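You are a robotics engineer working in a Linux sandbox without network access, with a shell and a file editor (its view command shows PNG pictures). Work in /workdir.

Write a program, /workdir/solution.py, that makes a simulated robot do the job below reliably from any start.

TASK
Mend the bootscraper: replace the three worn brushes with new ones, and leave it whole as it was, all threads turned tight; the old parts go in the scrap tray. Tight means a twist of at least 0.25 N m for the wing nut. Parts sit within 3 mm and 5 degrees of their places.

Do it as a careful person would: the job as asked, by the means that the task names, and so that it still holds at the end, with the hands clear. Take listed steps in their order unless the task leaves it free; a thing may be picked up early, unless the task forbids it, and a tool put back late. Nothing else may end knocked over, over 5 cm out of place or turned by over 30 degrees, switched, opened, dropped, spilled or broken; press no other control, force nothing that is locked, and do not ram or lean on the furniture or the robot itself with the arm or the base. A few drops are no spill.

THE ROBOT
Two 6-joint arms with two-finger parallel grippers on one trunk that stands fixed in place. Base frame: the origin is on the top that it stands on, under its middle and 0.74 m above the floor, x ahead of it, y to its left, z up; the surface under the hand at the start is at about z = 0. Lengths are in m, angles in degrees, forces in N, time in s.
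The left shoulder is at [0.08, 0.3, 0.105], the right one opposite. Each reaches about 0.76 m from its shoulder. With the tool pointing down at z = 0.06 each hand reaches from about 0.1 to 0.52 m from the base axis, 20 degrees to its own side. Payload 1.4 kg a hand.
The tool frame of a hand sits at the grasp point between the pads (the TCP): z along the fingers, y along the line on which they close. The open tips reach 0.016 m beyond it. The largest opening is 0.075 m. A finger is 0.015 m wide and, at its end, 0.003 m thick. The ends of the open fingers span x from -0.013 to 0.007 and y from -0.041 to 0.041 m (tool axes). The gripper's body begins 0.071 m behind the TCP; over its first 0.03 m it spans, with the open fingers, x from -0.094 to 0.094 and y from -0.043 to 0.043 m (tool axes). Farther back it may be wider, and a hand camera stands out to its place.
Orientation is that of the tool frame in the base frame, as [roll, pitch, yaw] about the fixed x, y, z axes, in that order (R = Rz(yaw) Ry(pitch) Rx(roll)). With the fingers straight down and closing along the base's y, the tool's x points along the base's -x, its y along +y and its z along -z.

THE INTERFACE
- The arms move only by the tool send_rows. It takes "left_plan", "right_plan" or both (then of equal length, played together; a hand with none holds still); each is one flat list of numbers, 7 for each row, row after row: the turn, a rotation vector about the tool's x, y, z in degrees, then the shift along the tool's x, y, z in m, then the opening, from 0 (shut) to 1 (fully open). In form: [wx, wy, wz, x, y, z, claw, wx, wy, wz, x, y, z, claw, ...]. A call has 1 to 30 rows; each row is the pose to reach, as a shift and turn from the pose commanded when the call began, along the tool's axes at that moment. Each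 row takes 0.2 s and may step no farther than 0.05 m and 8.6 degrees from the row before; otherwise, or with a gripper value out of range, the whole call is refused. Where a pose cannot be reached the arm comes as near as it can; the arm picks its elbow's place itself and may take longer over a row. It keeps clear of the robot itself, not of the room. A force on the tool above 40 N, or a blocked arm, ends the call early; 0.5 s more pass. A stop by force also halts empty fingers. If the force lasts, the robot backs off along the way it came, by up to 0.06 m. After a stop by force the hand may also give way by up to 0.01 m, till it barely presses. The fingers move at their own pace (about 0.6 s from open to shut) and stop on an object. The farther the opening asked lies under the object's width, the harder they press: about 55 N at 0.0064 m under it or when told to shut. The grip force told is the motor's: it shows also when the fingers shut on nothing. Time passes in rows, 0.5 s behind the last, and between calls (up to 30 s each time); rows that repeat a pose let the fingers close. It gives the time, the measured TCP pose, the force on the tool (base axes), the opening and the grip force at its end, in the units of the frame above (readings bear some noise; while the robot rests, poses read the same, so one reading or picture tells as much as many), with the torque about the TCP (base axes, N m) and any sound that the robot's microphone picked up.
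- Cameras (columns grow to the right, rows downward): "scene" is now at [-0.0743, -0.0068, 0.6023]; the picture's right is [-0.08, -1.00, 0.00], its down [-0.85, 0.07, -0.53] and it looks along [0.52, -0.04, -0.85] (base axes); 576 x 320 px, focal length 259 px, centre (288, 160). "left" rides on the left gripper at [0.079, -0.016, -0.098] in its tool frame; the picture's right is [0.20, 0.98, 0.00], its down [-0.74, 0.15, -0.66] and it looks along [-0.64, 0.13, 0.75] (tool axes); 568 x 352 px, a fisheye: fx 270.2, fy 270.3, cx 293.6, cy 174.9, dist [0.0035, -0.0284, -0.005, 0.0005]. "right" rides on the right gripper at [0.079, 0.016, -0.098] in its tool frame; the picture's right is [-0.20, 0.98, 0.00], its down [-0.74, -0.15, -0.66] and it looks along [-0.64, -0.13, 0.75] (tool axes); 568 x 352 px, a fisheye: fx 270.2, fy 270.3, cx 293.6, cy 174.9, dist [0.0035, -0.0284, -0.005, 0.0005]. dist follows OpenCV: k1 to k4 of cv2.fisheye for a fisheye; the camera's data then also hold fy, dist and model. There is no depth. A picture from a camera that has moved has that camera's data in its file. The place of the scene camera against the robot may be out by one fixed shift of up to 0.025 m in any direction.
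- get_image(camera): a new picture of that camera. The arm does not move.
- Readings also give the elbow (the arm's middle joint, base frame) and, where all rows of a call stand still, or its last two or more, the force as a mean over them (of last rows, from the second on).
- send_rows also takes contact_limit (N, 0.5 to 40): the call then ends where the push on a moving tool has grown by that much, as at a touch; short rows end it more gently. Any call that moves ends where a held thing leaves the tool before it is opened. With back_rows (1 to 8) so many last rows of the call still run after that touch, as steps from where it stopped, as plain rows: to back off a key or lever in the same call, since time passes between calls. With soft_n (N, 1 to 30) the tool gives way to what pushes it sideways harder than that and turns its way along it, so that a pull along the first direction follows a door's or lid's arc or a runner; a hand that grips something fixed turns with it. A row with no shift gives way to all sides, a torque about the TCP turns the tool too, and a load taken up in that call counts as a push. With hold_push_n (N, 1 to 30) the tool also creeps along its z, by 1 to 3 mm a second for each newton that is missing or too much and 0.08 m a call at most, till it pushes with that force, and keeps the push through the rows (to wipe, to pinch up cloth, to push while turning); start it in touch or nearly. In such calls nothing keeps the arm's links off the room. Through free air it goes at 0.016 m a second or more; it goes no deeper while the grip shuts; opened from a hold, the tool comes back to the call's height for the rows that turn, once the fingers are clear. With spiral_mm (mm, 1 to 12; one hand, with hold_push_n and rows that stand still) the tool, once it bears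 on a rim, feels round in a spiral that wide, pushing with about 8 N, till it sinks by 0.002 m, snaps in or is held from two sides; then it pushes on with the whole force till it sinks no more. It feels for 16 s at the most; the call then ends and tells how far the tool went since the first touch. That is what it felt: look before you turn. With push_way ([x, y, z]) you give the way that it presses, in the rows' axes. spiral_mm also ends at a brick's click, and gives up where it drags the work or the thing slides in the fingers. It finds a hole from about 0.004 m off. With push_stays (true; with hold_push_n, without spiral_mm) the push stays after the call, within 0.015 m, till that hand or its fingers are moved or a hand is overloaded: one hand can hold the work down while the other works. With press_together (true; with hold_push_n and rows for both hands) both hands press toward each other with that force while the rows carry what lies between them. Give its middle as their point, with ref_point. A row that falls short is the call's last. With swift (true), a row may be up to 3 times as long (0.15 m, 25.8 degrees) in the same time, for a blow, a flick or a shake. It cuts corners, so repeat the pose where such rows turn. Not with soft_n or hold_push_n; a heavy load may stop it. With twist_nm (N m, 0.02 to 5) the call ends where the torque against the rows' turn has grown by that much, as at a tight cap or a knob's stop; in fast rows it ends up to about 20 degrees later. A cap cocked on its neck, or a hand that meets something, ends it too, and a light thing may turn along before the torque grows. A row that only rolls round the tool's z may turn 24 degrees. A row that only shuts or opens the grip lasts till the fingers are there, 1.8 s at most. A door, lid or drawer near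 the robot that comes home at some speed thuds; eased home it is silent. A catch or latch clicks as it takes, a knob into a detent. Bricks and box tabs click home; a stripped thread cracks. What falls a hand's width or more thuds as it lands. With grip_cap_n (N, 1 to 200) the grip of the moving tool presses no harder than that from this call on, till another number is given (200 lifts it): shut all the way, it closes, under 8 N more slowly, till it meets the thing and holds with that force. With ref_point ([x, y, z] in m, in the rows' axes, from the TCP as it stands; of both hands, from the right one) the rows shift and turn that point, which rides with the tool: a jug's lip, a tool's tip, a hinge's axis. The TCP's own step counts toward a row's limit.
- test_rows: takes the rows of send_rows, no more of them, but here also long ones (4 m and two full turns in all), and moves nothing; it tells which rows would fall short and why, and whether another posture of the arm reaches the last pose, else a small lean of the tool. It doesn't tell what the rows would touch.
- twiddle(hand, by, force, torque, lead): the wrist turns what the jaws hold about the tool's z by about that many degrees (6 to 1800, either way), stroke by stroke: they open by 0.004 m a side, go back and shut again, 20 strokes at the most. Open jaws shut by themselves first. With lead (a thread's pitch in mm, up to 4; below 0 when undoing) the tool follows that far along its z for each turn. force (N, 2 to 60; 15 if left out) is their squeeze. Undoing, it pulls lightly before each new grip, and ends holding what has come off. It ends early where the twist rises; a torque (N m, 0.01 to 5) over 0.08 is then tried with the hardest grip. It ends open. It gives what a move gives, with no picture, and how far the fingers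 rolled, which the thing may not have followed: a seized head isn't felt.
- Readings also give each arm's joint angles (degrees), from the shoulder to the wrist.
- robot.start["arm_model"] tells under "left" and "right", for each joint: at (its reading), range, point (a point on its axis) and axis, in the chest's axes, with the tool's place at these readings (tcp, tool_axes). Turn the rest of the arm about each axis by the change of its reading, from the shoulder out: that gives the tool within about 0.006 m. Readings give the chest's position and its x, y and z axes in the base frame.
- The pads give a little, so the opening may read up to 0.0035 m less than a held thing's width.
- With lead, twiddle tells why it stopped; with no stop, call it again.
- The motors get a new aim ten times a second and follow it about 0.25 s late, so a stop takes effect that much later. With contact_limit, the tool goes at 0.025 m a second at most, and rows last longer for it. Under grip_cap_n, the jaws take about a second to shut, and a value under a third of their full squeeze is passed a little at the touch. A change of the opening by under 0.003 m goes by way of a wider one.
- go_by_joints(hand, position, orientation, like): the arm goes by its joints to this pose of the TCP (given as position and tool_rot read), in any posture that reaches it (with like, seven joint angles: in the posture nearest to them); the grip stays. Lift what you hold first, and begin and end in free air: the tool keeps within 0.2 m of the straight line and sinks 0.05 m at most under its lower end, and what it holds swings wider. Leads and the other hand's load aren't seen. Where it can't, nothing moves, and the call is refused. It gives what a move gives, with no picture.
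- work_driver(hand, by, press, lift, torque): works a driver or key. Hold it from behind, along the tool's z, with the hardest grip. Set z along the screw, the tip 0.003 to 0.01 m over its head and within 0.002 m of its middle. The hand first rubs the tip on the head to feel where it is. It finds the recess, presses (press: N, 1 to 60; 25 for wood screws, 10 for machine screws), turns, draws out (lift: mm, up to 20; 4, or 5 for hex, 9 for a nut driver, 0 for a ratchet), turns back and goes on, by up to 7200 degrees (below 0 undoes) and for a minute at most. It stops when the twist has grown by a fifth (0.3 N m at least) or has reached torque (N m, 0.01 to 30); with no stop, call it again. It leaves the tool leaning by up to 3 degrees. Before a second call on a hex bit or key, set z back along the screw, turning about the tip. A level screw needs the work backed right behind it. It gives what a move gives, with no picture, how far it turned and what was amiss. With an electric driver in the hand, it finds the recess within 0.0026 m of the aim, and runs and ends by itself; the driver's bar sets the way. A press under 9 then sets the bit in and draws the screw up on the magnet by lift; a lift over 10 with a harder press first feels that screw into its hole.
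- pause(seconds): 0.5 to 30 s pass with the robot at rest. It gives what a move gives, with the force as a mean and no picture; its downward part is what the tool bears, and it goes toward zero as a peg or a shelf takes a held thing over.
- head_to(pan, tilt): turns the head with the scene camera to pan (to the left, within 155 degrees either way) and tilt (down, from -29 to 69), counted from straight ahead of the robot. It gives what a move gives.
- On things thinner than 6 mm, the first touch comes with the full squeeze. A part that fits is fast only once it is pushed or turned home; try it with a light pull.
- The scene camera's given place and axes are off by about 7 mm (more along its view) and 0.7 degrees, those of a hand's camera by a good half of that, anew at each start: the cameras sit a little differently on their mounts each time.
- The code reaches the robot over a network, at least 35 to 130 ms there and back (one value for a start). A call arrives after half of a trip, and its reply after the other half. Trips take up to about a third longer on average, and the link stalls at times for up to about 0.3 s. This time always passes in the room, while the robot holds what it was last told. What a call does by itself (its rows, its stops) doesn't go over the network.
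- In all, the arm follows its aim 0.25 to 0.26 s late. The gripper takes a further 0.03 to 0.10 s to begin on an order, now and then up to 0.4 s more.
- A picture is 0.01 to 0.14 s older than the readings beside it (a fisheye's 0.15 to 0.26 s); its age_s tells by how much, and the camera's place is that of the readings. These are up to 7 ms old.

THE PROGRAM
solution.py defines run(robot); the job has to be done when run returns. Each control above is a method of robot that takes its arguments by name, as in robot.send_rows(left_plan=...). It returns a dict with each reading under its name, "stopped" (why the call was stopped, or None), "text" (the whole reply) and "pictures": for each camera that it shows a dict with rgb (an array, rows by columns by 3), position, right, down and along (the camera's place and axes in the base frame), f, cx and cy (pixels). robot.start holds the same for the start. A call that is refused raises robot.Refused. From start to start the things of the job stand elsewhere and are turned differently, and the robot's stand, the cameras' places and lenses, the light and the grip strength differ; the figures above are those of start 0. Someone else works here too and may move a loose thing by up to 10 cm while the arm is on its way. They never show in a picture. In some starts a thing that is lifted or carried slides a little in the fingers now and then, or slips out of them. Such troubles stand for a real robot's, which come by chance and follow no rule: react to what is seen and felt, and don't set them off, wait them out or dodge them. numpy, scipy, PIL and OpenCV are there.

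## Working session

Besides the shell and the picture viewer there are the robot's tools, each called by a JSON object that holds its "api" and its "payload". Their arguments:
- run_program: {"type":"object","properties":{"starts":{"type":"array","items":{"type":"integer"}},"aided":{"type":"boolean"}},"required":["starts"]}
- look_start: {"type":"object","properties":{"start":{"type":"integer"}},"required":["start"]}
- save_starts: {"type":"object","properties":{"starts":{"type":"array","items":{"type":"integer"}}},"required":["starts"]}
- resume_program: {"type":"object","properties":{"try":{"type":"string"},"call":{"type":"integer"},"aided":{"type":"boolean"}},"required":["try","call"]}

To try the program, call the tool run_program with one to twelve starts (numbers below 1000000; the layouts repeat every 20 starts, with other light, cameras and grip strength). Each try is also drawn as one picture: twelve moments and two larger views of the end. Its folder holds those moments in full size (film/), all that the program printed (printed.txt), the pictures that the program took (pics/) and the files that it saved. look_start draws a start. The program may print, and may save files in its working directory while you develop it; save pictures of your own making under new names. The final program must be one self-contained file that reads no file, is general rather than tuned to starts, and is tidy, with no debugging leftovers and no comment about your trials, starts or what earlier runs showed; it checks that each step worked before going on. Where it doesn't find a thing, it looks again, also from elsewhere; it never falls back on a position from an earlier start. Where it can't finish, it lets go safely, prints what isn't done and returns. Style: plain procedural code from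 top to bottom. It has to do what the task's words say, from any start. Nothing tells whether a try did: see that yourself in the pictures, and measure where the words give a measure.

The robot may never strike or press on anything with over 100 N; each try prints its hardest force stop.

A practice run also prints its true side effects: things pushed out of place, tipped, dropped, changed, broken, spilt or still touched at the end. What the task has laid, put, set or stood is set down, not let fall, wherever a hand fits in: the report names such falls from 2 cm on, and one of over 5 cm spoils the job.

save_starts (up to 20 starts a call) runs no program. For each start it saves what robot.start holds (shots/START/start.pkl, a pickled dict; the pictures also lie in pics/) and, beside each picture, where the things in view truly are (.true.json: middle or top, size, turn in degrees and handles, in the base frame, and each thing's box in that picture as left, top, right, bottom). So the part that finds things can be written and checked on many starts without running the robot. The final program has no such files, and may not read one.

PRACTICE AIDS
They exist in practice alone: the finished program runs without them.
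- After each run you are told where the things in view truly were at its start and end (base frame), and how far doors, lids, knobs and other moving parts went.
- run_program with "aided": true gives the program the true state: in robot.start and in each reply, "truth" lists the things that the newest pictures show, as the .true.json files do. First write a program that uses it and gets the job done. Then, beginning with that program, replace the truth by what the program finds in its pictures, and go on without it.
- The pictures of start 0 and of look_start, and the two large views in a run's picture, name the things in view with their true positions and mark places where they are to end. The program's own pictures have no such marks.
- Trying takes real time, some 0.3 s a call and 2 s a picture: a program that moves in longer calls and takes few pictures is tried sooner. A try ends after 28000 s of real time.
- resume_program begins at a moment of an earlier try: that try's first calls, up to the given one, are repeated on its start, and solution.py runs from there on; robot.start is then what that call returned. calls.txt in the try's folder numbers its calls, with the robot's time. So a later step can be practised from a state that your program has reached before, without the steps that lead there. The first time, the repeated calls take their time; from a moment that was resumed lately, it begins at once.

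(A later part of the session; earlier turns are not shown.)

```bash
cd /workdir/dev; cat a_geom.py b_vision.py c_parts.py
```

```text
import cv2
import numpy as np
from scipy.spatial import ConvexHull
from scipy.spatial.transform import Rotation
from scipy.special import expit

inv = np.linalg.inv
norm = np.linalg.norm
rad = np.radians


class Trouble(Exception):
    """A step went wrong and may be tried again."""


class Missing(Exception):
    """The job cannot go on."""


# ---------------------------------------------------------------- geometry

def rot(vector):
    return cv2.Rodrigues(np.asarray(vector, float))[0]


def rotvec(R):
    return Rotation.from_matrix(R).as_rotvec()


def pose(R=np.eye(3), p=(0, 0, 0)):
    T = np.eye(4)
    T[:3, :3], T[:3, 3] = R, p
    return T


def shift(x=0.0, y=0.0, z=0.0):
    return pose(p=(x, y, z))


def turn(x=0.0, y=0.0, z=0.0):
    return pose(rot(rad([x, y, z])))


def pose_from(position, angles):
    return shift(*position) @ turn(z=angles[2]) @ turn(y=angles[1]) @ turn(x=angles[0])


def apply(T, points):
    return np.asarray(points, float) @ T[:3, :3].T + T[:3, 3]


def nudge(six):
    return pose(rot(six[3:]), six[:3])


def unnudge(T):
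    return np.r_[T[:3, 3], rotvec(T[:3, :3])]


def cross_matrix(v):
    return np.array([[0, -v[2], v[1]], [v[2], 0, -v[0]], [-v[1], v[0], 0]])


def wrap(degrees, period=360):
    return (degrees + period / 2) % period - period / 2


def heading(T):
    return np.degrees(np.arctan2(T[1, 0], T[0, 0]))


def flat(T):
    """The upright pose on the table under T."""
    return shift(*T[:2, 3]) @ turn(z=heading(T))


def tilt_of(T):
    return np.degrees(np.arccos(np.clip(T[2, 2], -1, 1)))


def down(x=0.0, y=0.0, z=0.0, yaw=0.0, lean=0.0):
    """Tool pose with the fingers down; they lean towards yaw, away from the camera."""
    return shift(x, y, z) @ turn(z=yaw) @ turn(y=180 - lean)


def blend(A, B, t):
    return pose(A[:3, :3] @ rot(t * rotvec(A[:3, :3].T @ B[:3, :3])), A[:3, 3] + t * (B[:3, 3] - A[:3, 3]))


def apart(A, B):
    """Distance in m and angle in degrees between two poses."""
    return norm(A[:3, 3] - B[:3, 3]), np.degrees(norm(rotvec(A[:3, :3].T @ B[:3, :3])))


# ---------------------------------------------------------------- pictures

TABLE, GREY, WOOD, BLUE, GREEN, TUFTS, RED, DARK, BROWN, WORN, STEEL, UNKNOWN = range(12)


def pixels(pic, X):
    """Points in the camera's frame to pixels."""
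    r = np.hypot(X[:, 0], X[:, 1]) + 1e-12
    if "dist" in pic:
        th = np.arctan2(r, X[:, 2])
        s = th * np.polyval([*pic["dist"][::-1], 1], th * th) / r
    else:
        s = 1 / np.maximum(X[:, 2], 1e-3)
    return np.c_[pic["cx"] + pic["f"] * s * X[:, 0], pic["cy"] + pic.get("fy", pic["f"]) * s * X[:, 1]]


def rays(pic, uv):
    """Pixels to unit directions in the camera's frame."""
    x = (uv[:, 0] - pic["cx"]) / pic["f"]
    y = (uv[:, 1] - pic["cy"]) / pic.get("fy", pic["f"])
    r = np.hypot(x, y) + 1e-12
    th = np.arctan(r)
    if "dist" in pic:
        for _ in range(7):
            th = r / np.polyval([*pic["dist"][::-1], 1], th * th)
    return np.c_[np.sin(th) * x / r, np.sin(th) * y / r, np.cos(th)]


def classify(pic):
    """Add soft colour maps to a picture, balanced so that the table is grey."""
    img = cv2.GaussianBlur(pic["rgb"].astype(np.float32), (0, 0), 0.7)
    logs = np.log(img + 6)
    a, b, light = logs[..., 0] - logs[..., 1], logs[..., 2] - logs[..., 1], img.mean(2)
    bright = light > np.percentile(light, 65)
    grey = bright & (np.abs(a + 0.1) < 0.2) & (np.abs(b + 0.04) < 0.12)
    grey = grey if grey.sum() > 500 else bright
    counts, a_bins, b_bins = np.histogram2d(a[grey], b[grey], bins=(70, 60), range=((-0.35, 0.35), (-0.3, 0.3)))
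    i, j = np.unravel_index(cv2.GaussianBlur(counts, (0, 0), 2).argmax(), counts.shape)
    a, b, light = a - a_bins[i] - 0.005, b - b_bins[j] - 0.005, light / np.median(light[grey])
    tan, off_tan = 0.45 * a - 0.89 * b, 0.89 * a + 0.45 * b
    maps = {WOOD: expit((tan - 0.17) / 0.035) * expit((0.3 - off_tan) / 0.05) * expit((off_tan + 0.22) / 0.05),
            BLUE: expit((b - 0.27) / 0.05) * expit(-(a + 0.03) / 0.05),
            GREEN: expit((-a - 0.4) / 0.07) * expit((-b - 0.1) / 0.07),
            RED: expit((a - 0.5) / 0.07) * expit((b + 0.25) / 0.05)}
    plain = np.prod([1 - m for m in maps.values()], 0)
    maps[DARK] = plain * expit((0.58 - light) / 0.06)
    maps[TABLE] = plain - maps[DARK]
    maps[GREY] = expit((0.085 - np.hypot(a, b)) / 0.01)
    maps[BROWN] = expit((tan - 0.075) / 0.018) * (1 - maps[RED]) * (1 - maps[GREEN])
    maps[WORN] = np.maximum(maps[BROWN], plain * expit((0.45 - light) / 0.05))
    a, b = (cv2.GaussianBlur(v, (0, 0), 0.8) for v in (a, b))
    unusual = np.hypot(*(v - cv2.medianBlur(np.uint8(np.clip(250 * v + 128, 0, 255)), 61) / 250 + 0.51 for v in (a, b)))
    maps[STEEL] = (expit((unusual - 0.03) / 0.006) * expit((0.15 - np.hypot(a, b - 0.08)) / 0.015)
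                   * expit((b - 0.5 * a + 0.02) / 0.015) * expit((light - 0.3) / 0.03))
    maps[TUFTS] = np.log(maps[GREEN] * img[..., 1] + 20)
    pic.update(img=img, hidden=np.zeros(light.shape, bool), maps={k: m.astype(np.float32) for k, m in maps.items()})
    return pic


def sample(image, uv):
    uv = uv.astype(np.float32)
    return cv2.remap(image, uv[..., 0], uv[..., 1], cv2.INTER_LINEAR, borderMode=cv2.BORDER_REPLICATE)


def sample_maps(pic, colours, uv, blur=0):
    values = np.zeros(uv.shape[:2], np.float32)
    for colour in np.unique(colours):
        image = cv2.GaussianBlur(pic["maps"][colour], (0, 0), blur) if blur else pic["maps"][colour]
        values[colours == colour] = sample(image, uv[colours == colour])
    return values


def in_view(pic, X):
    """Which points (camera frame) lie in the picture and not behind the fingers."""
    uv = pixels(pic, X)
    height, width = pic["hidden"].shape
    ok = (uv[:, 0] > 4) & (uv[:, 0] < width - 5) & (uv[:, 1] > 4) & (uv[:, 1] < height - 5) & (X[:, 2] > 0.005)
    ok[ok] = ~pic["hidden"][uv[ok, 1].astype(int), uv[ok, 0].astype(int)]
    return ok


# ---------------------------------------------------------------- fitting shapes to pictures

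def box(x, y, z, colour, radius=0.0):
    """A coloured box. Its edges are matched to pictures if their radius is given."""
    return np.array([min(x), min(y), min(z)]), np.array([max(x), max(y), max(z)]), colour, radius


def moved(T, boxes):
    """Upright boxes around these, once shifted and turned."""
    return [box(*apply(T, cloud([b], 9)).T, b[2], b[3]) for b in boxes]


def cloud(boxes, spacing=0.014):
    """Points all through these boxes."""
    grids = [np.meshgrid(*(np.linspace(a, b, int((b - a) / spacing) + 2) for a, b in zip(*box[:2]))) for box in boxes]
    return np.concatenate([np.stack(grid, -1).reshape(-1, 3) for grid in grids])


def cast(scene, directions):
    """Distance and colour of the first box that each ray from the camera meets."""
    depth, colour = np.full(len(directions), 9.0), np.full(len(directions), TABLE)
    for T, boxes in scene:
        back = inv(T)
        d = back[:3, :3] @ directions.T
        d[np.abs(d) < 1e-9] = 1e-9
        for low, high, kind, _ in boxes:
            a, b = (low - back[:3, 3])[:, None] / d, (high - back[:3, 3])[:, None] / d
            near, far = np.minimum(a, b).max(0), np.maximum(a, b).min(0)
            hit = (near < far) & (near > 0) & (near < depth)
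            depth[hit], colour[hit] = near[hit], kind
    return depth, colour


def edge_normals(pic, T, points, directions):
    along = pixels(pic, apply(T, points + 1e-4 * directions)) - pixels(pic, apply(T, points))
    return along[:, ::-1] * [1, -1] / (norm(along, axis=1)[:, None] + 1e-12)


def in_sight(pic, scene, X):
    distance = norm(X, axis=1)
    return in_view(pic, X) & (cast(scene, X / distance[:, None])[0] > distance - 0.0005)


def outline(pic, T, boxes, others):
    """Visible points on box edges where the colour changes: points, outward normals, inner colour."""
    edges = []
    for low, high, colour, radius in boxes:
        for axis in range(3) if radius else ():
            for first, second in (-1, -1), (-1, 1), (1, -1), (1, 1):
                corner, along = np.roll([0, first, second], axis), np.eye(3)[axis]
                steps = ticks((high - low)[axis] / 2 - 0.0015, 0.003)[:, None]
                points = (low + high + corner * (high - low)) / 2 + steps * along
                edges.append(np.c_[points, np.tile([*along, *corner, radius, colour], (len(steps), 1))])
    edges, scene = np.concatenate(edges), [(T, boxes), *others]
    edges = edges[in_sight(pic, scene, apply(T, edges[:, :3]))]
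    points, along, corners, radii, colours = np.split(edges, [3, 6, 9, 10], 1)
    uv, normals, colours = pixels(pic, apply(T, points)), edge_normals(pic, T, points, along), colours[:, 0].astype(int)
    a, far_a, b, far_b = (cast(scene, rays(pic, uv + k * normals))[1] for k in (-0.4, -3, 0.4, 3))
    flip = b == colours
    normals[flip] *= -1
    ok = (a != b) & (a == far_a) & (b == far_b) & ((a == colours) | flip) & (np.where(flip, a, b) != UNKNOWN)
    out = np.cross(along, points - inv(T)[:3, 3])
    out *= (np.sign((out * corners).sum(1)) / norm(out, axis=1))[:, None]
    return (points + radii * (out - corners))[ok], normals[ok], colours[ok]


TUFT = np.array([0.008, 0.0085, 0])
GAPS = np.array([TUFT * (i, j, 0) + (0, 0, 0.038) for i in range(-8, 9) for j in (-1, 0, 1)])
CELL = np.array([(a, b, 0) for a in np.arange(-2.5, 3) / 6 for b in np.arange(-2.5, 3) / 6])


def find_gaps(pic, T, scene):
    """Where the dark gaps between a new brush's tufts lie: points, weighted normals, places found, which are clear."""
    X = apply(T, (GAPS[:, None] + CELL * TUFT).reshape(-1, 3))
    seen = in_sight(pic, scene, X).reshape(len(GAPS), -1).all(1)
    light = sample(pic["maps"][TUFTS], pixels(pic, X).reshape(len(GAPS), -1, 2))
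    uv, found = pixels(pic, apply(T, GAPS)), []
    for axis in 0, 1:
        step, normals = TUFT * np.eye(3)[axis], edge_normals(pic, T, GAPS, np.eye(3)[1 - axis])
        wave = -light @ np.exp(2j * np.pi * CELL[:, axis]) / len(CELL)
        size = np.abs(((pixels(pic, apply(T, GAPS + step)) - uv) * normals).sum(1))
        places = pixels(pic, apply(T, GAPS + step * np.angle(wave)[:, None] / (2 * np.pi)))
        found.append([v[seen & (size > 7)] for v in (GAPS, normals * np.minimum(14 / size, 1)[:, None], places,
                                                     np.abs(wave) > 0.02)])
    return [np.concatenate(v) for v in zip(*found)]


def find_edges(pic, uv, normals, colours, reach):
    """Where each colour really ends along its normal, and whether such an end was found."""
    steps, rows = np.arange(-reach - 6, reach + 7), np.arange(len(uv))
    line = uv[:, None] + steps[None, :, None] * normals[:, None]
    share = sample_maps(pic, colours, line)
    fall = sum(share[:, 6 - k:-6 - k] - share[:, 6 + k:-6 + k] for k in (1, 2, 3)) / 3
    best = (fall * (1 - 0.3 * (steps[6:-6] / reach) ** 2)).argmax(1)
    profile = sample(pic["img"], line)[rows[:, None], best[:, None] + np.arange(13)]
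    profile = np.einsum("ntk,nk->nt", profile, profile[:, 2:4].mean(1) - profile[:, 9:11].mean(1))
    slope = profile[:, :-2] - profile[:, 2:]
    peak = 3 + slope[:, 3:8].argmax(1)
    before, at, after = slope[rows, peak - 1], slope[rows, peak], slope[rows, peak + 1]
    fine = np.clip(0.5 * (before - after) / np.minimum(before - 2 * at + after, -1e-3), -1, 1)
    found = uv + (best - reach + peak - 5 + fine)[:, None] * normals
    return found, (fall[rows, best] > 0.4) & (sample(pic["hidden"].astype(np.uint8), found[None])[0] == 0)


def slide_outline(pic, uv, normals, colours, reach):
    """Shift and turn an outline in the picture to where it matches best."""
    steps = np.arange(-reach, reach + 1, 3.0)
    shifts = np.array([(a, b) for a in steps for b in steps])
    middle, few, best = uv.mean(0), slice(None, None, len(uv) // 200 + 1), (-9, uv)
    for angle in rad(np.arange(-6, 7, 2)):
        turned = (uv - middle) @ rot([0, 0, angle])[:2, :2] + middle
        inner, outer = (sample_maps(pic, colours[few], (turned + k * normals)[few, None] + shifts, 2) for k in (-4, 4))
        score = (inner - outer).mean(0) * (1 - 0.15 * (shifts ** 2).sum(1) / reach ** 2)
        if score.max() > best[0]:
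            best = score.max(), turned + shifts[score.argmax()]
    return best[1]


def align(pic, T, points, normals, found, prior, prior_info, scale):
    """Robust least squares: bring model points onto the found edges. Returns the pose and its information."""
    for _ in range(5):
        uv = pixels(pic, apply(T, points))
        miss = ((found - uv) * normals).sum(1)
        J = np.stack([((pixels(pic, apply(T @ nudge(1e-5 * e), points)) - uv) * normals).sum(1) / 1e-5
                      for e in np.eye(6)], 1)
        weight = 1 / ((1 + (miss / scale) ** 2) * max(scale, 1.8)) ** 2
        info = J.T @ (J * weight[:, None]) + prior_info
        T = T @ nudge(np.linalg.solve(info, J.T @ (weight * miss) + prior_info @ unnudge(inv(T) @ prior)))
    return T, info


def fit(pic, prior, covariance, shape, gaps=None, start=None):
    """Fit a pose in the camera's frame to shape(T), the outline, and to gaps(T). Returns pose, covariance, share matched."""
    T, prior_info, rounds = prior if start is None else start, inv(covariance), [(4, 1.5), (3, 1), (3, 1), (3, 1)]
    points, normals, colours = shape(T)
    if len(points) >= 20 and (start is None or not gaps):
        uv, rounds = pixels(pic, apply(T, points)), [(10, 6), (7, 3)] + rounds
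        spread = sum((pixels(pic, apply(T @ nudge(e), points)) - uv) ** 2 for e in np.linalg.cholesky(covariance).T)
        spread = np.sqrt(np.median(spread.sum(1)))
        if spread > 4 and start is None:
            found = slide_outline(pic, uv, normals, colours, min(3 * int(spread), 45))
            T, _ = align(pic, T, np.r_[points, points], np.repeat(np.eye(2), len(points), 0), np.r_[found, found],
                         prior, prior_info, 20)
    for reach, scale in rounds:
        points, normals, colours = shape(T)
        matches = [gaps(T)] if gaps and reach < 5 else []
        if len(points):
            matches.append((points, normals, *find_edges(pic, pixels(pic, apply(T, points)), normals, colours, reach)))
        if sum(len(match[0]) for match in matches) < 20:
            return prior, covariance, 0.0
        points, normals, found, ok = map(np.concatenate, zip(*matches))
        T, info = align(pic, T, points[ok], normals[ok], found[ok], prior, prior_info, scale)
    miss = ((found - pixels(pic, apply(T, points))) * normals).sum(1)
    good = ok & (np.abs(miss) < 1.5)
    note_fit(pic, T, points, good)  #D
    return T, inv(info), good.mean()


# ---------------------------------------------------------------- searching pictures from above

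def overhead(pic, image, xs, ys, z, unseen=0.0):
    """A picture's map laid onto the level plane at height z."""
    x, y = np.meshgrid(xs, ys)
    X = apply(inv(pic["camera"]), np.c_[x.ravel(), y.ravel(), np.full(x.size, z)])
    values = sample(image, pixels(pic, X).reshape(*x.shape, 2))
    return np.where(in_view(pic, X).reshape(x.shape), values, np.float32(unseen))


def ticks(reach, cell):
    return cell * np.arange(-int(reach / cell), int(reach / cell) + 1)


def sweep(image, kernel):
    return cv2.filter2D(image, -1, kernel.astype(np.float32), borderType=cv2.BORDER_CONSTANT)


def spot(pics, marks, period, centre, radius, z, least):
    """Where things with these coloured boxes stand at height z: (score, pose), best first."""
    cell, band = 0.003 + radius / 400, 0.012
    size = max(norm(np.maximum(-low, high)[:2]) for low, high, _, _ in marks) + band
    xs, ys = centre[0] + ticks(radius + size, cell), centre[1] + ticks(radius + size, cell)
    maps = []
    for low, high, colour, _ in marks:
        colour = np.max([np.minimum(*(overhead(pic, pic["maps"][colour], xs, ys, z + end[2]) for end in (low, high)))
                         for pic in pics], 0)
        bare = np.min([overhead(pic, pic["maps"][TABLE], xs, ys, z + high[2], 9) for pic in pics], 0)
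        maps.append((colour, colour + np.where(bare < 2, -0.5 * bare, 0.2).astype(np.float32)))
    x, y = np.meshgrid(ticks(size, cell), ticks(size, cell))
    best, yaws = np.zeros((len(ys), len(xs))), np.zeros((len(ys), len(xs)))
    for yaw in range(-period // 2, period // 2, 4):
        local, score, total = apply(turn(z=-yaw), np.stack([x, y, 0 * x], -1))[..., :2], 0, 0
        for (low, high, _, _), (around, inside) in zip(marks, maps):
            outside = np.maximum(low[:2] - local, local - high[:2]).max(-1)
            kernel = np.clip(-outside / cell, -1, 1) * (np.abs(outside) < band)
            score = score + sweep(inside, kernel.clip(0, 1)) + sweep(around, kernel.clip(-1, 0))
            total += kernel.clip(0, 1).sum()
        yaws[score / total > best] = yaw
        best = np.maximum(best, score / total)
    x, y = np.meshgrid(xs, ys)
    best[np.hypot(x - centre[0], y - centre[1]) > radius] = 0
    found = []
    while best.max() > least:
        i = np.unravel_index(best.argmax(), best.shape)
        found.append((best[i], shift(x[i], y[i], z) @ turn(z=yaws[i])))
        local = apply(inv(found[-1][1]), np.stack([x, y, 0 * x], -1))
        best[(np.abs(local[..., 0]) < size + 0.03) & (np.abs(local[..., 1]) < 0.035)] = 0
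    return found


HUB_TOP = 0.012


def spot_nut(pic, centre, radius, z, least):
    """Where upright wing nuts stand, best first: a dark bore in a bright ring, and two wing tips that mirror the sky."""
    cell = 0.0005
    xs, ys = centre[0] + ticks(radius + 0.02, cell), centre[1] + ticks(radius + 0.02, cell)
    logs = np.log(pic["img"] + 6)
    light = overhead(pic, logs[..., 2], xs, ys, z + HUB_TOP)
    x, y = np.meshgrid(ticks(0.008, cell), ticks(0.008, cell))
    r, angle = np.hypot(x, y), np.degrees(np.arctan2(y, x))
    areas = [r < 0.004] + [(np.abs(r - 0.006) < 0.001) & (np.abs(wrap(angle - a)) < 30) for a in range(0, 360, 45)]
    bore, *ring = (sweep(light, area / area.sum()) for area in areas)
    score = ((np.min(ring, 0) + np.mean(ring, 0)) / 2 - bore) * (sweep(1.0 * (light == 0), r < 0.008) < 0.5)
    x, y = np.meshgrid(xs, ys)
    score[np.hypot(x - centre[0], y - centre[1]) > radius] = 0
    tint, found = cv2.GaussianBlur(logs[..., 2] - logs[..., 1], (0, 0), 2), []
    while score.max() > least and len(found) < 4:
        i = np.unravel_index(score.argmax(), score.shape)
        poses = [shift(x[i], y[i], z) @ turn(z=yaw) for yaw in range(-90, 90, 4)]
        tips = [apply(inv(pic["camera"]) @ T, [(0.0155, 0, 0.021), (-0.0155, 0, 0.021)]) for T in poses]
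        found.append((score[i], poses[sample(tint, np.array([pixels(pic, X) for X in tips])).sum(1).argmax()]))
        score[np.hypot(x - x[i], y - y[i]) < 0.02] = 0
    return found
# ---------------------------------------------------------------- the parts
# Each part has x along its length, and its origin under its middle or its hole.
# boxes: its shape; marks: what to search for; period: the turn after which it looks the same;
# entry: how far it sinks into its seat; way_in: shifts (mm), roll and pitch on its way there, which let the
# seat's sides guide it; the rest tells how it is held.

STUD_Y, STUD_TOP, SIDE_TOP, PITCH, THREAD = 0.1015, 0.099, 0.086, 0.00125, 0.008
SOLE_GRIP = dict(period=180, entry=0.014, width=0.04, opening=0.05, weight=1.0, middle=0.0, height=0.0085,
                 leans=(10, 20, 0, 30), offsets=(0, 0.02, -0.02, 0.035, -0.035), hover=0.05)
BASE = dict(kind="base", period=180, least=0.2, marks=[box((-0.105, 0.105), (-0.135, 0.135), (0.007, 0.007), BLUE)],
            boxes=[box((-0.1047, 0.1047), (-0.1347, 0.1347), (0.0017, 0.0077), BLUE, 0.003)]
            + [part for T in (turn(), turn(z=180)) for part in moved(T, [
                box((-0.095, 0.095), (0.115, 0.119), (0.008, 0.036), BLUE, 0.001),
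                box((-0.095, 0.095), (0.093, 0.115), (0.008, 0.022), BLUE),
                box((-0.086, 0.086), (0.05, 0.093), (0.008, 0.017), BLUE),
                box((-0.004, 0.004), (STUD_Y - 0.004, STUD_Y + 0.004), (0.008, STUD_TOP), UNKNOWN)])])
TRAY = dict(kind="tray", period=90, least=0.2, marks=[box((-0.112, 0.112), (-0.112, 0.112), (0.004, 0.03), RED)],
            boxes=[box((-0.112, 0.112), (-0.112, 0.112), (0, 0.004), RED)]
            + [part for yaw in (0, 90, 180, 270) for part in moved(turn(z=yaw), [
                box((-0.1125, 0.1125), (0.107, 0.1125), (0, 0.035), RED, 0.001)])])
NEW_BRUSH = dict(SOLE_GRIP, kind="new brush", marks=[box((-0.072, 0.072), (-0.017, 0.017), (0.022, 0.036), GREEN)],
                 way_in=[(-5, -4.5, 18, 8, 3.5), (-5, -4.5, 6, 8, 3.5), (3, -4.5, 6, 8, 3.5), (3, -4.5, 4, 8, 0),
                         (1, 3, 4, 8, 0), (1, 3, 1, 0, 0)], slides=(0, -0.003, 0.003, 0.006, 0.009),
                 boxes=[box((-0.092, 0.092), (-0.02, 0.02), (0, 0.014), WOOD, 0.0015),
                        box((-0.073, 0.073), (-0.018, 0.018), (0.014, 0.038), GREEN)])
WORN_BRUSH = dict(SOLE_GRIP, kind="worn brush", way_in=[], slides=(),
                  marks=[box((-0.085, 0.085), (-0.02, 0.02), (0.01, 0.03), WORN)],
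                  boxes=[box((-0.092, 0.092), (-0.02, 0.02), (0, 0.014), WORN),
                         box((-0.076, 0.076), (-0.02, 0.02), (0.014, 0.038), UNKNOWN)])
SIDE_BRUSH = dict(kind="side brush", period=360, entry=STUD_TOP - 0.022, width=0.056, opening=0.075, weight=2.5,
                  middle=-0.016, height=0.035, leans=(15, 20, 25, 30), offsets=(0, -0.02), hover=0.05,
                  way_in=[(0, -2.5, 22, 0, 0), (0, -2.5, 5, 0, 0)], slides=(0, 0.015, 0.03),
                  marks=[box((-0.088, 0.088), (-0.024, 0.012), (0.064, 0.064), WOOD),
                         box((-0.08, 0.08), (-0.044, -0.024), (0.06, 0.06), DARK)],
                  boxes=[box((-0.088, 0.088), (-0.024, 0.012), (0, 0.064), WOOD, 0.0016),
                         box((-0.08, 0.08), (-0.044, -0.024), (0.024, 0.062), DARK)])
NUT = dict(kind="nut", period=180, entry=STUD_TOP - SIDE_TOP - THREAD, width=0.0165, opening=0.075, weight=0.2,
           middle=0.0, height=0.009, leans=(10, 15, 20), offsets=(0,), hover=0.03, marks=[], way_in=[], slides=(),
           boxes=[box((-0.02, 0.02), (-0.012, 0.012), (0, 0.022), UNKNOWN)])

WING = np.array([(7.5, 1.5), (11, 1.5), (20, 15), (19.5, 20), (16.5, 22), (13, 20.5), (7.5, 11)]) / 1000
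NUT["solids"] = [(np.array([(side * x, y, z) for x, z in WING for y in (-0.0018, 0.0018)]), STEEL) for side in (-1, 1)] + [
    (np.array([(0.0083 * np.cos(a), 0.0083 * np.sin(a), z) for a in rad(range(0, 360, 30)) for z in (0, HUB_TOP)]), STEEL)]
for brush in NEW_BRUSH, WORN_BRUSH, SIDE_BRUSH:
    brush["solids"] = [(cloud([b], 9), BROWN if brush is WORN_BRUSH else b[2]) for b in brush["boxes"]]

SOLE_SEATS = [shift(x, 0, 0.008) @ turn(z=90) for x in (-0.062, 0, 0.062)]
SIDE_SEATS = {"left": shift(0, STUD_Y, 0.022), "right": shift(0, -STUD_Y, 0.022) @ turn(z=180)}
NUT_SEATS = {"left": shift(0, STUD_Y, SIDE_TOP) @ turn(z=90), "right": shift(0, -STUD_Y, SIDE_TOP) @ turn(z=90)}
TRAY_SEATS = [shift(0, y, 0.004) for y in (-0.062, 0, 0.062)]
SEATS = {"new brush": SOLE_SEATS, "worn brush": SOLE_SEATS, "side brush": SIDE_SEATS.values(), "nut": []}
```

```bash
cd /workdir/dev; cat c_arm.py d_track.py
```

```text
# ---------------------------------------------------------------- the arms

SIDE = {"left": 1, "right": -1}
JOINTS = [0, 1, 3, 4, 5, 6]
OPEN = 0.075
BACKLASH = np.array([0.14, 0, 0, 0.03, 0.07, 0.04])          # degrees by which each joint trails its motor
FRICTION = np.array([0.24, 0.55, 0.58, 0.43, 0.38, 0.37])    # degrees by which each motor trails its aim
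DRAG = np.array([0, 1.6, 0.7, 0.7, 0, 0])                    # further degrees for each m of reach over 0.2
STIFFNESS = rad([80, 80, 80, 10, 10, 10])                    # N m per degree between aim and motor
GIVE = np.array([0, 0, 0, 0.47, 0.47, 0])                    # degrees per N m between motor and joint


def forward(arm, q):
    """Tool pose and Jacobian at joint angles q."""
    T, lines = arm["chest"], []
    for axis, point, angle in zip(arm["axes"], arm["points"], rad(q - arm["at"])):
        lines.append((T[:3, :3] @ axis, apply(T, point)))
        R = rot(axis * angle)
        T = T @ pose(R, point - R @ point)
    T = T @ arm["tool"]
    return T, np.array([[*(cross_matrix(a) @ (T[:3, 3] - p)), *a] for a, p in lines]).T


def inverse(arm, T, q=None):
    """Joint angles for a tool pose (near q, if given), and the degrees left to the nearest joint limit."""
    if q is None:
        out = bearing(arm, T)
        q = np.array([out * arm["axes"][0][2], 25, 76, 79, 90, wrap(heading(T @ turn(y=180)) - out) * arm["axes"][5][2]])
    for _ in range(30):
        now, J = forward(arm, q)
        miss = np.r_[T[:3, 3] - now[:3, 3], rotvec(T[:3, :3] @ now[:3, :3].T)]
        if np.abs(miss).max() < 2e-5:
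            return q, min((q - arm["range"][:, 0]).min(), (arm["range"][:, 1] - q).min())
        step = np.linalg.solve(J.T @ J + 1e-5 * np.eye(6), J.T @ miss)
        q = q + np.degrees(step * min(1, 0.4 / np.abs(step).max()))
    return q, -99.0


def bearing(arm, T):
    """The direction from the shoulder to T, in degrees."""
    x, y = T[:2, 3] - arm["points"][0][:2]
    return np.degrees(np.arctan2(y, x))


def reach(arm, T):
    """The level distance from the shoulder to T."""
    return norm(T[:2, 3] - arm["points"][0][:2])


def sag(arm, q):
    """The degrees by which the hand's weight bends the wrist beyond its motors."""
    T, J = forward(arm, q)
    weight = np.array([0, 0, -9.0])
    return GIVE * (J.T @ np.r_[weight, np.cross(-0.1 * T[:3, 2], weight)])


def new_arm(start, name):
    model = start["arm_model"][name]
    arm = {key: np.array(model[source], float)[JOINTS]
           for key, source in (("axes", "axis"), ("points", "point"), ("at", "at"), ("range", "range"))}
    arm["axes"] /= norm(arm["axes"], axis=1)[:, None]
    u, _, vt = np.linalg.svd(np.array(model["tool_axes"]).T)
    arm.update(name=name, side=SIDE[name], tool=pose(u @ vt, model["tcp"]), chest=shift(*start["chest position"]))
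    arm.update(motors=arm["at"], slack=np.zeros(6))
    take_readings(arm, start)
    arm.update(aim=arm["motors"], sent=arm["read"], opening=arm["gap"], jolted=False)
    return arm


def take_readings(arm, reply):
    name = arm["name"]
    arm["told"] = [[float(v) for v in reply[name + key]] for key in ("_position", "_tool_rot", "_joint angles")]
    arm["read"] = pose_from(*arm["told"][:2])
    motors = inverse(arm, arm["read"], np.array(arm["told"][2])[JOINTS])[0]
    arm.update(motors=motors, slack=np.clip(arm["slack"] + arm["motors"] - motors, -BACKLASH, BACKLASH))
    arm["q"] = motors + arm["slack"] + sag(arm, motors)
    arm["gap"] = reply[name + "_finger_gap"]
    arm["squeeze"] = reply[name + "_gripper_force"]
    arm["force"] = np.array(reply[name + "_ft_force"])
    arm["moment"] = np.array(reply[name + "_moment"])



# ---------------------------------------------------------------- what is where
# One Kalman filter holds the errors of both arms and of the scene camera, and the places (x, y, yaw) of the things.
# For each arm: joint offsets, play in the joints, the shift and tilt of its stand, and the camera's place on its mount.

OFFSETS, PLAY, SHIFT, TILT, CAMERA = slice(0, 6), slice(6, 12), slice(12, 15), slice(15, 17), slice(17, 23)
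SCENE = np.arange(46, 52)
PLAY_SD = np.array([0.07, 0.05, 0.05, 0.08, 0.12, 0.1])
ARM_SD = np.r_[0.8, 0.4, 0.4, 3, 2.5, 3.5, PLAY_SD, [0.03] * 3, [0.012] * 2, [0.0035] * 3, [0.004] * 3]
SCENE_SD = np.r_[[0.016] * 3, [0.008] * 3]
SIGHT_SD = np.r_[[0.00015] * 3, [0.0012] * 3]
MOUNT = {"left": pose(rot([-0.5998, -0.4878, 1.3035]), [0.0786, -0.0162, -0.0973]),
         "right": pose(rot([-0.5153, -0.6327, 1.6894]), [0.0786, 0.0162, -0.0973])}

# A finger in mm, measured from its pad: two hulls around it, and the edges that the camera sees against the table.
FINGER_HULLS = [[(-8, 0, 16), (8, 0, 16), (8, 3, 16), (-8, 3, 16), (8, 8, -12), (8, 0, -12), (-28, 0, -12)],
                [(8, 8, -12), (8, 0, -12), (-28, 0, -12), (8, 26, -55), (12, 26, -72), (9, 0, -72), (-52, 0, -47),
                 (-40, 28, -63)]]
FINGER_EDGES = [([(-4.0, 0, 15.9), (-14.1, 0, 5.5), (-40.7, 0, -31.6)], [(7, 1.5, 18.8), (7, 7.1, -11.9), (7, 21.8, -47.3)]),
                ([(-4.1, 0, 17.1), (-15.4, 0, 7.1), (-36.6, 0, -34.1)], [(7, 1.0, 21.1), (7, 7.1, -12.4), (7, 23.0, -50.3)])]

S = {}


def begin(robot):
    """Set up the filter. The arms' readings of the tool's position are right in their rest posture."""
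    S.update(robot=robot, things={}, x=np.zeros(52), P=np.diag(np.r_[ARM_SD, ARM_SD, SCENE_SD] ** 2))
    S["arms"] = {name: new_arm(robot.start, name) for name in SIDE}
    for k, arm in enumerate(S["arms"].values()):
        arm.update(index=23 * k + np.arange(23), load=None, home=False)
        confirm(lambda x: tool(arm, x), arm["index"], np.array([0.002, 0.002, 0.002, 1, 1, 1]))


def mount(arm, x=None):
    return MOUNT[arm["name"]] @ nudge((S["x"] if x is None else x)[arm["index"]][CAMERA])


def stand(arm, errors):
    R, shoulder = rot([*errors[TILT], 0]), arm["points"][0]
    return pose(R, errors[SHIFT] + shoulder - R @ shoulder)


def tool(arm, x=None, q=None):
    """Where the tool really is."""
    errors = (S["x"] if x is None else x)[arm["index"]]
    return stand(arm, errors) @ forward(arm, (arm["q"] if q is None else q) + errors[OFFSETS] + errors[PLAY])[0]


def eye(pic, x=None):
    """Where the camera really was when it took this picture."""
    x = S["x"] if x is None else x
    if pic["arm"]:
        return tool(pic["arm"], x, pic["q"]) @ mount(pic["arm"], x)
    return shift(*x[SCENE[:3]]) @ pic["given"] @ pose(rot(x[SCENE[3:]]))


def joints_for(arm, T, near=None):
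    """The joint readings at which the tool is really at T, and the degrees left to the nearest limit."""
    errors = S["x"][arm["index"]]
    q, margin = inverse(arm, inv(stand(arm, errors)) @ T, near)
    q = q - errors[OFFSETS] - errors[PLAY]
    return q, min((q - arm["range"][:, 0]).min(), (arm["range"][:, 1] - q).min()) if margin > -99 else margin


def enter(name, kind, host=None, seat=None):
    """Enter a thing. Its host is the thing that it sits on, or the hand that holds it, or None; seat is its pose there."""
    S["things"][name] = dict(kind, name=name, index=len(S["x"]) + np.arange(3), host=host, seat=seat, lost=False,
                             askew=False, misses=0)
    S["x"], S["P"] = np.pad(S["x"], (0, 3)), np.pad(S["P"], (0, 3))


def put(name, T, sd, sd_yaw):
    """Note that a thing lies by itself at T, known to within sd (m) and sd_yaw (degrees)."""
    S["things"][name].update(host=None, rest=inv(flat(T)) @ T)
    i = S["things"][name]["index"]
    S["x"][i] = T[0, 3], T[1, 3], heading(T)
    S["P"][i, :] = S["P"][:, i] = 0
    doubt(name, sd, sd_yaw)


def doubt(name, sd, sd_yaw):
    i = S["things"][name]["index"]
    S["P"][i, i] += np.square([sd, sd, sd_yaw])


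def place(name, x=None):
    thing = S["things"][name]
    if thing["host"] in SIDE:
        return tool(S["arms"][thing["host"]], x) @ thing["seat"]
    if thing["host"]:
        return place(thing["host"], x) @ thing["seat"]
    px, py, yaw = (S["x"] if x is None else x)[thing["index"]]
    return shift(px, py) @ turn(z=yaw) @ thing["rest"]


def hosted(host):
    return [name for name, thing in S["things"].items() if thing["host"] == host]


def resting():
    """The things whose places are known and that no hand holds."""
    return [name for name, thing in S["things"].items() if thing["host"] not in SIDE and not thing["lost"]]


def assembly(name, key="boxes"):
    """The boxes or marks of a thing and of all that sits on it."""
    parts = [S["things"][part] for part in hosted(name)]
    return S["things"][name][key] + [(*b[:3], b[3] * (part["kind"] == "side brush"))
                                     for part in parts for b in moved(part["seat"], part[key])]


def observe(model, index, match, least):
    """Match model(state), a pose in the camera's frame, to a picture. Returns the share matched.

    The filter is updated if that is at least least."""
    prior, H = model(S["x"]), np.zeros((6, len(S["x"])))
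    for i in index:
        x = S["x"].copy()
        x[i] += 1e-4
        H[:, i] = unnudge(inv(prior) @ model(x)) / 1e-4
    covariance = H @ S["P"] @ H.T + np.diag(SIGHT_SD ** 2)
    T, after, share = match(prior, covariance)
    change, info = unnudge(inv(prior) @ T), inv(covariance)
    surprise = change @ info @ change
    log("   fit %.2f surprise %.1f" % (share, surprise), (1000 * change[:3]).round(1), np.degrees(change[3:]).round(1))  #D
    if surprise > 60:
        return 0.0
    if share >= least:
        gain = S["P"] @ H.T @ info
        S["x"] = S["x"] + gain @ change
        S["P"] = S["P"] - gain @ (covariance - after) @ gain.T
    return share


def confirm(model, index, sd):
    """Note that model(state), a pose, is right as it stands to within sd."""
    observe(model, index, lambda prior, covariance: (prior, inv(inv(covariance) + np.diag(sd ** -2.0)), 1.0), 1)


def finger_points(hull, opening, side):
    corners = (np.array(hull) / 1000 + [0, opening / 2, 0]) * [1, side, 1]
    return np.concatenate([(t * corners[:, None] + (1 - t) * corners).reshape(-1, 3) for t in (0.25, 0.5)])


def scene_photo(pic=None):
    pic = classify(dict(pic or S["robot"].get_image(camera="scene")["pictures"]["scene"]))
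    u, _, vt = np.linalg.svd(np.c_[pic["right"], pic["down"], pic["along"]])
    pic.update(arm=None, index=SCENE, given=pose(u @ vt, pic["position"]))
    pic["camera"] = eye(pic)
    note_photo(pic)  #D
    return pic


def masked(arm, pic, opening, load):
    """A picture from this hand's camera, with the hand itself and this load masked out."""
    hidden = np.zeros(pic["rgb"].shape[:2], np.uint8)
    solids = [finger_points(hull, opening, side) for hull in FINGER_HULLS for side in (-1, 1)]
    for points in solids + [apply(load["seat"], cloud([b])) for b in (load["boxes"] if load else [])]:
        uv = pixels(pic, apply(inv(mount(arm)), points))
        cv2.fillConvexPoly(hidden, cv2.convexHull(np.round(uv).astype(np.int32)), 1)
    hidden[292:, 120:480] = 1
    v, u = np.indices(hidden.shape)
    hidden[np.hypot(u - pic["cx"], v - pic["cy"]) > 272] = 1
    return dict(pic, arm=arm, index=arm["index"], q=arm["q"], camera=tool(arm) @ mount(arm),
                hidden=cv2.dilate(hidden, cv2.getStructuringElement(cv2.MORPH_ELLIPSE, (11, 11))) > 0)


def photo(arm):
    """A picture from this hand's camera, once the arm is at rest. It also tells how the load sits in the fingers."""
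    update(S["robot"].pause(seconds=0.5))
    check_load(arm)
    pic = classify(dict(S["robot"].get_image(camera=arm["name"])["pictures"][arm["name"]]))
    pic = masked(arm, pic, arm["gap"], None)
    note_photo(pic)  #D
    if arm["load"] and arm["load"]["slides"]:
        see_load(pic)
    return masked(arm, pic, arm["gap"], arm["load"])


def see_fingers(pic):
    """Find the camera's place on the hand from the outline of the open fingers."""
    arm, pic = pic["arm"], dict(pic, hidden=np.zeros_like(pic["hidden"]))
    points, directions = [], []
    for side, (pad_edge, back_edge) in zip((arm["side"], -arm["side"]), FINGER_EDGES):
        for edge, counts, outward in (pad_edge, (4, 25), -side), (back_edge, (14, 18), side):
            corners = (np.array(edge) / 1000 + [0, arm["gap"] / 2, 0]) * [1, side, 1]
            for a, b, count in zip(corners, corners[1:], counts):
                points += [a + t * (b - a) for t in np.linspace(0, 1, count + 2)[1:-1]]
                directions += [outward * (b - a)] * count
    points, directions = np.array(points), np.array(directions)

    def shape(T):
        return points, edge_normals(pic, T, points, directions), np.full(len(points), DARK)

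    return observe(lambda x: inv(mount(arm, x)), arm["index"][CAMERA], lambda *prior: fit(pic, *prior, shape), 0.7) >= 0.7


def surroundings(pic, name):
    """All that is at rest but this thing and what sits on it, in the camera's frame."""
    back = inv(eye(pic))
    return [(back @ place(other), S["things"][other]["boxes"]) for other in resting()
            if name not in (other, S["things"][other]["host"])]


def features(pic, name):
    """Functions from a thing's pose in the camera's frame to its outline and its tufts, with all else in the way."""
    boxes, others = assembly(name), surroundings(pic, name)
    gaps = S["things"][name]["kind"] == "new brush" and (lambda T: find_gaps(pic, T, [(T, boxes), *others]))
    return lambda T: outline(pic, T, boxes, others), gaps


def sighting(pic, name):
    """A thing's pose in the camera's frame as a function of the state, and the states that it depends on."""
    return lambda x: inv(eye(pic, x)) @ place(name, x), np.r_[pic["index"], S["things"][name]["index"]]


def see(pic, name, least):
    """Find a standing thing in the picture by its outline, near where it is expected. Returns the share matched."""
    log("  see", name)  #D
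    return observe(*sighting(pic, name), lambda *prior: fit(pic, *prior, *features(pic, name)), least)


def measure(pic, name, sd, drops=(None,)):
    """A part's pose by this picture alone, tried from these depths under its expected place, and the share matched."""
    prior = inv(eye(pic)) @ place(name)
    fits = [fit(pic, prior, np.diag(sd ** 2), *features(pic, name), None if drop is None else prior @ shift(z=-drop))
            for drop in drops]
    T, after, share = max(fits, key=lambda result: result[2])
    change = unnudge(inv(prior) @ T)  #D
    log("  measure", name, ["%.2f" % f[2] for f in fits], (1000 * change[:3]).round(1), np.degrees(change[3:]).round(1), "sd", (1000 * np.sqrt(np.diag(after))[:3]).round(1))  #D
    return eye(pic) @ T, share


def see_load(pic):
    """Measure where a held brush sits in the fingers, since it may have slid down in them."""
    arm, thing = pic["arm"], pic["arm"]["load"]
    T, share = measure(pic, thing["name"], np.r_[0.0015, 0.001, 0.005, 0.01, 0.04, 0.01], thing["slides"])
    if share > (0.6 if thing["kind"] == "new brush" else 0.4):
        thing["seat"] = inv(tool(arm)) @ T
```

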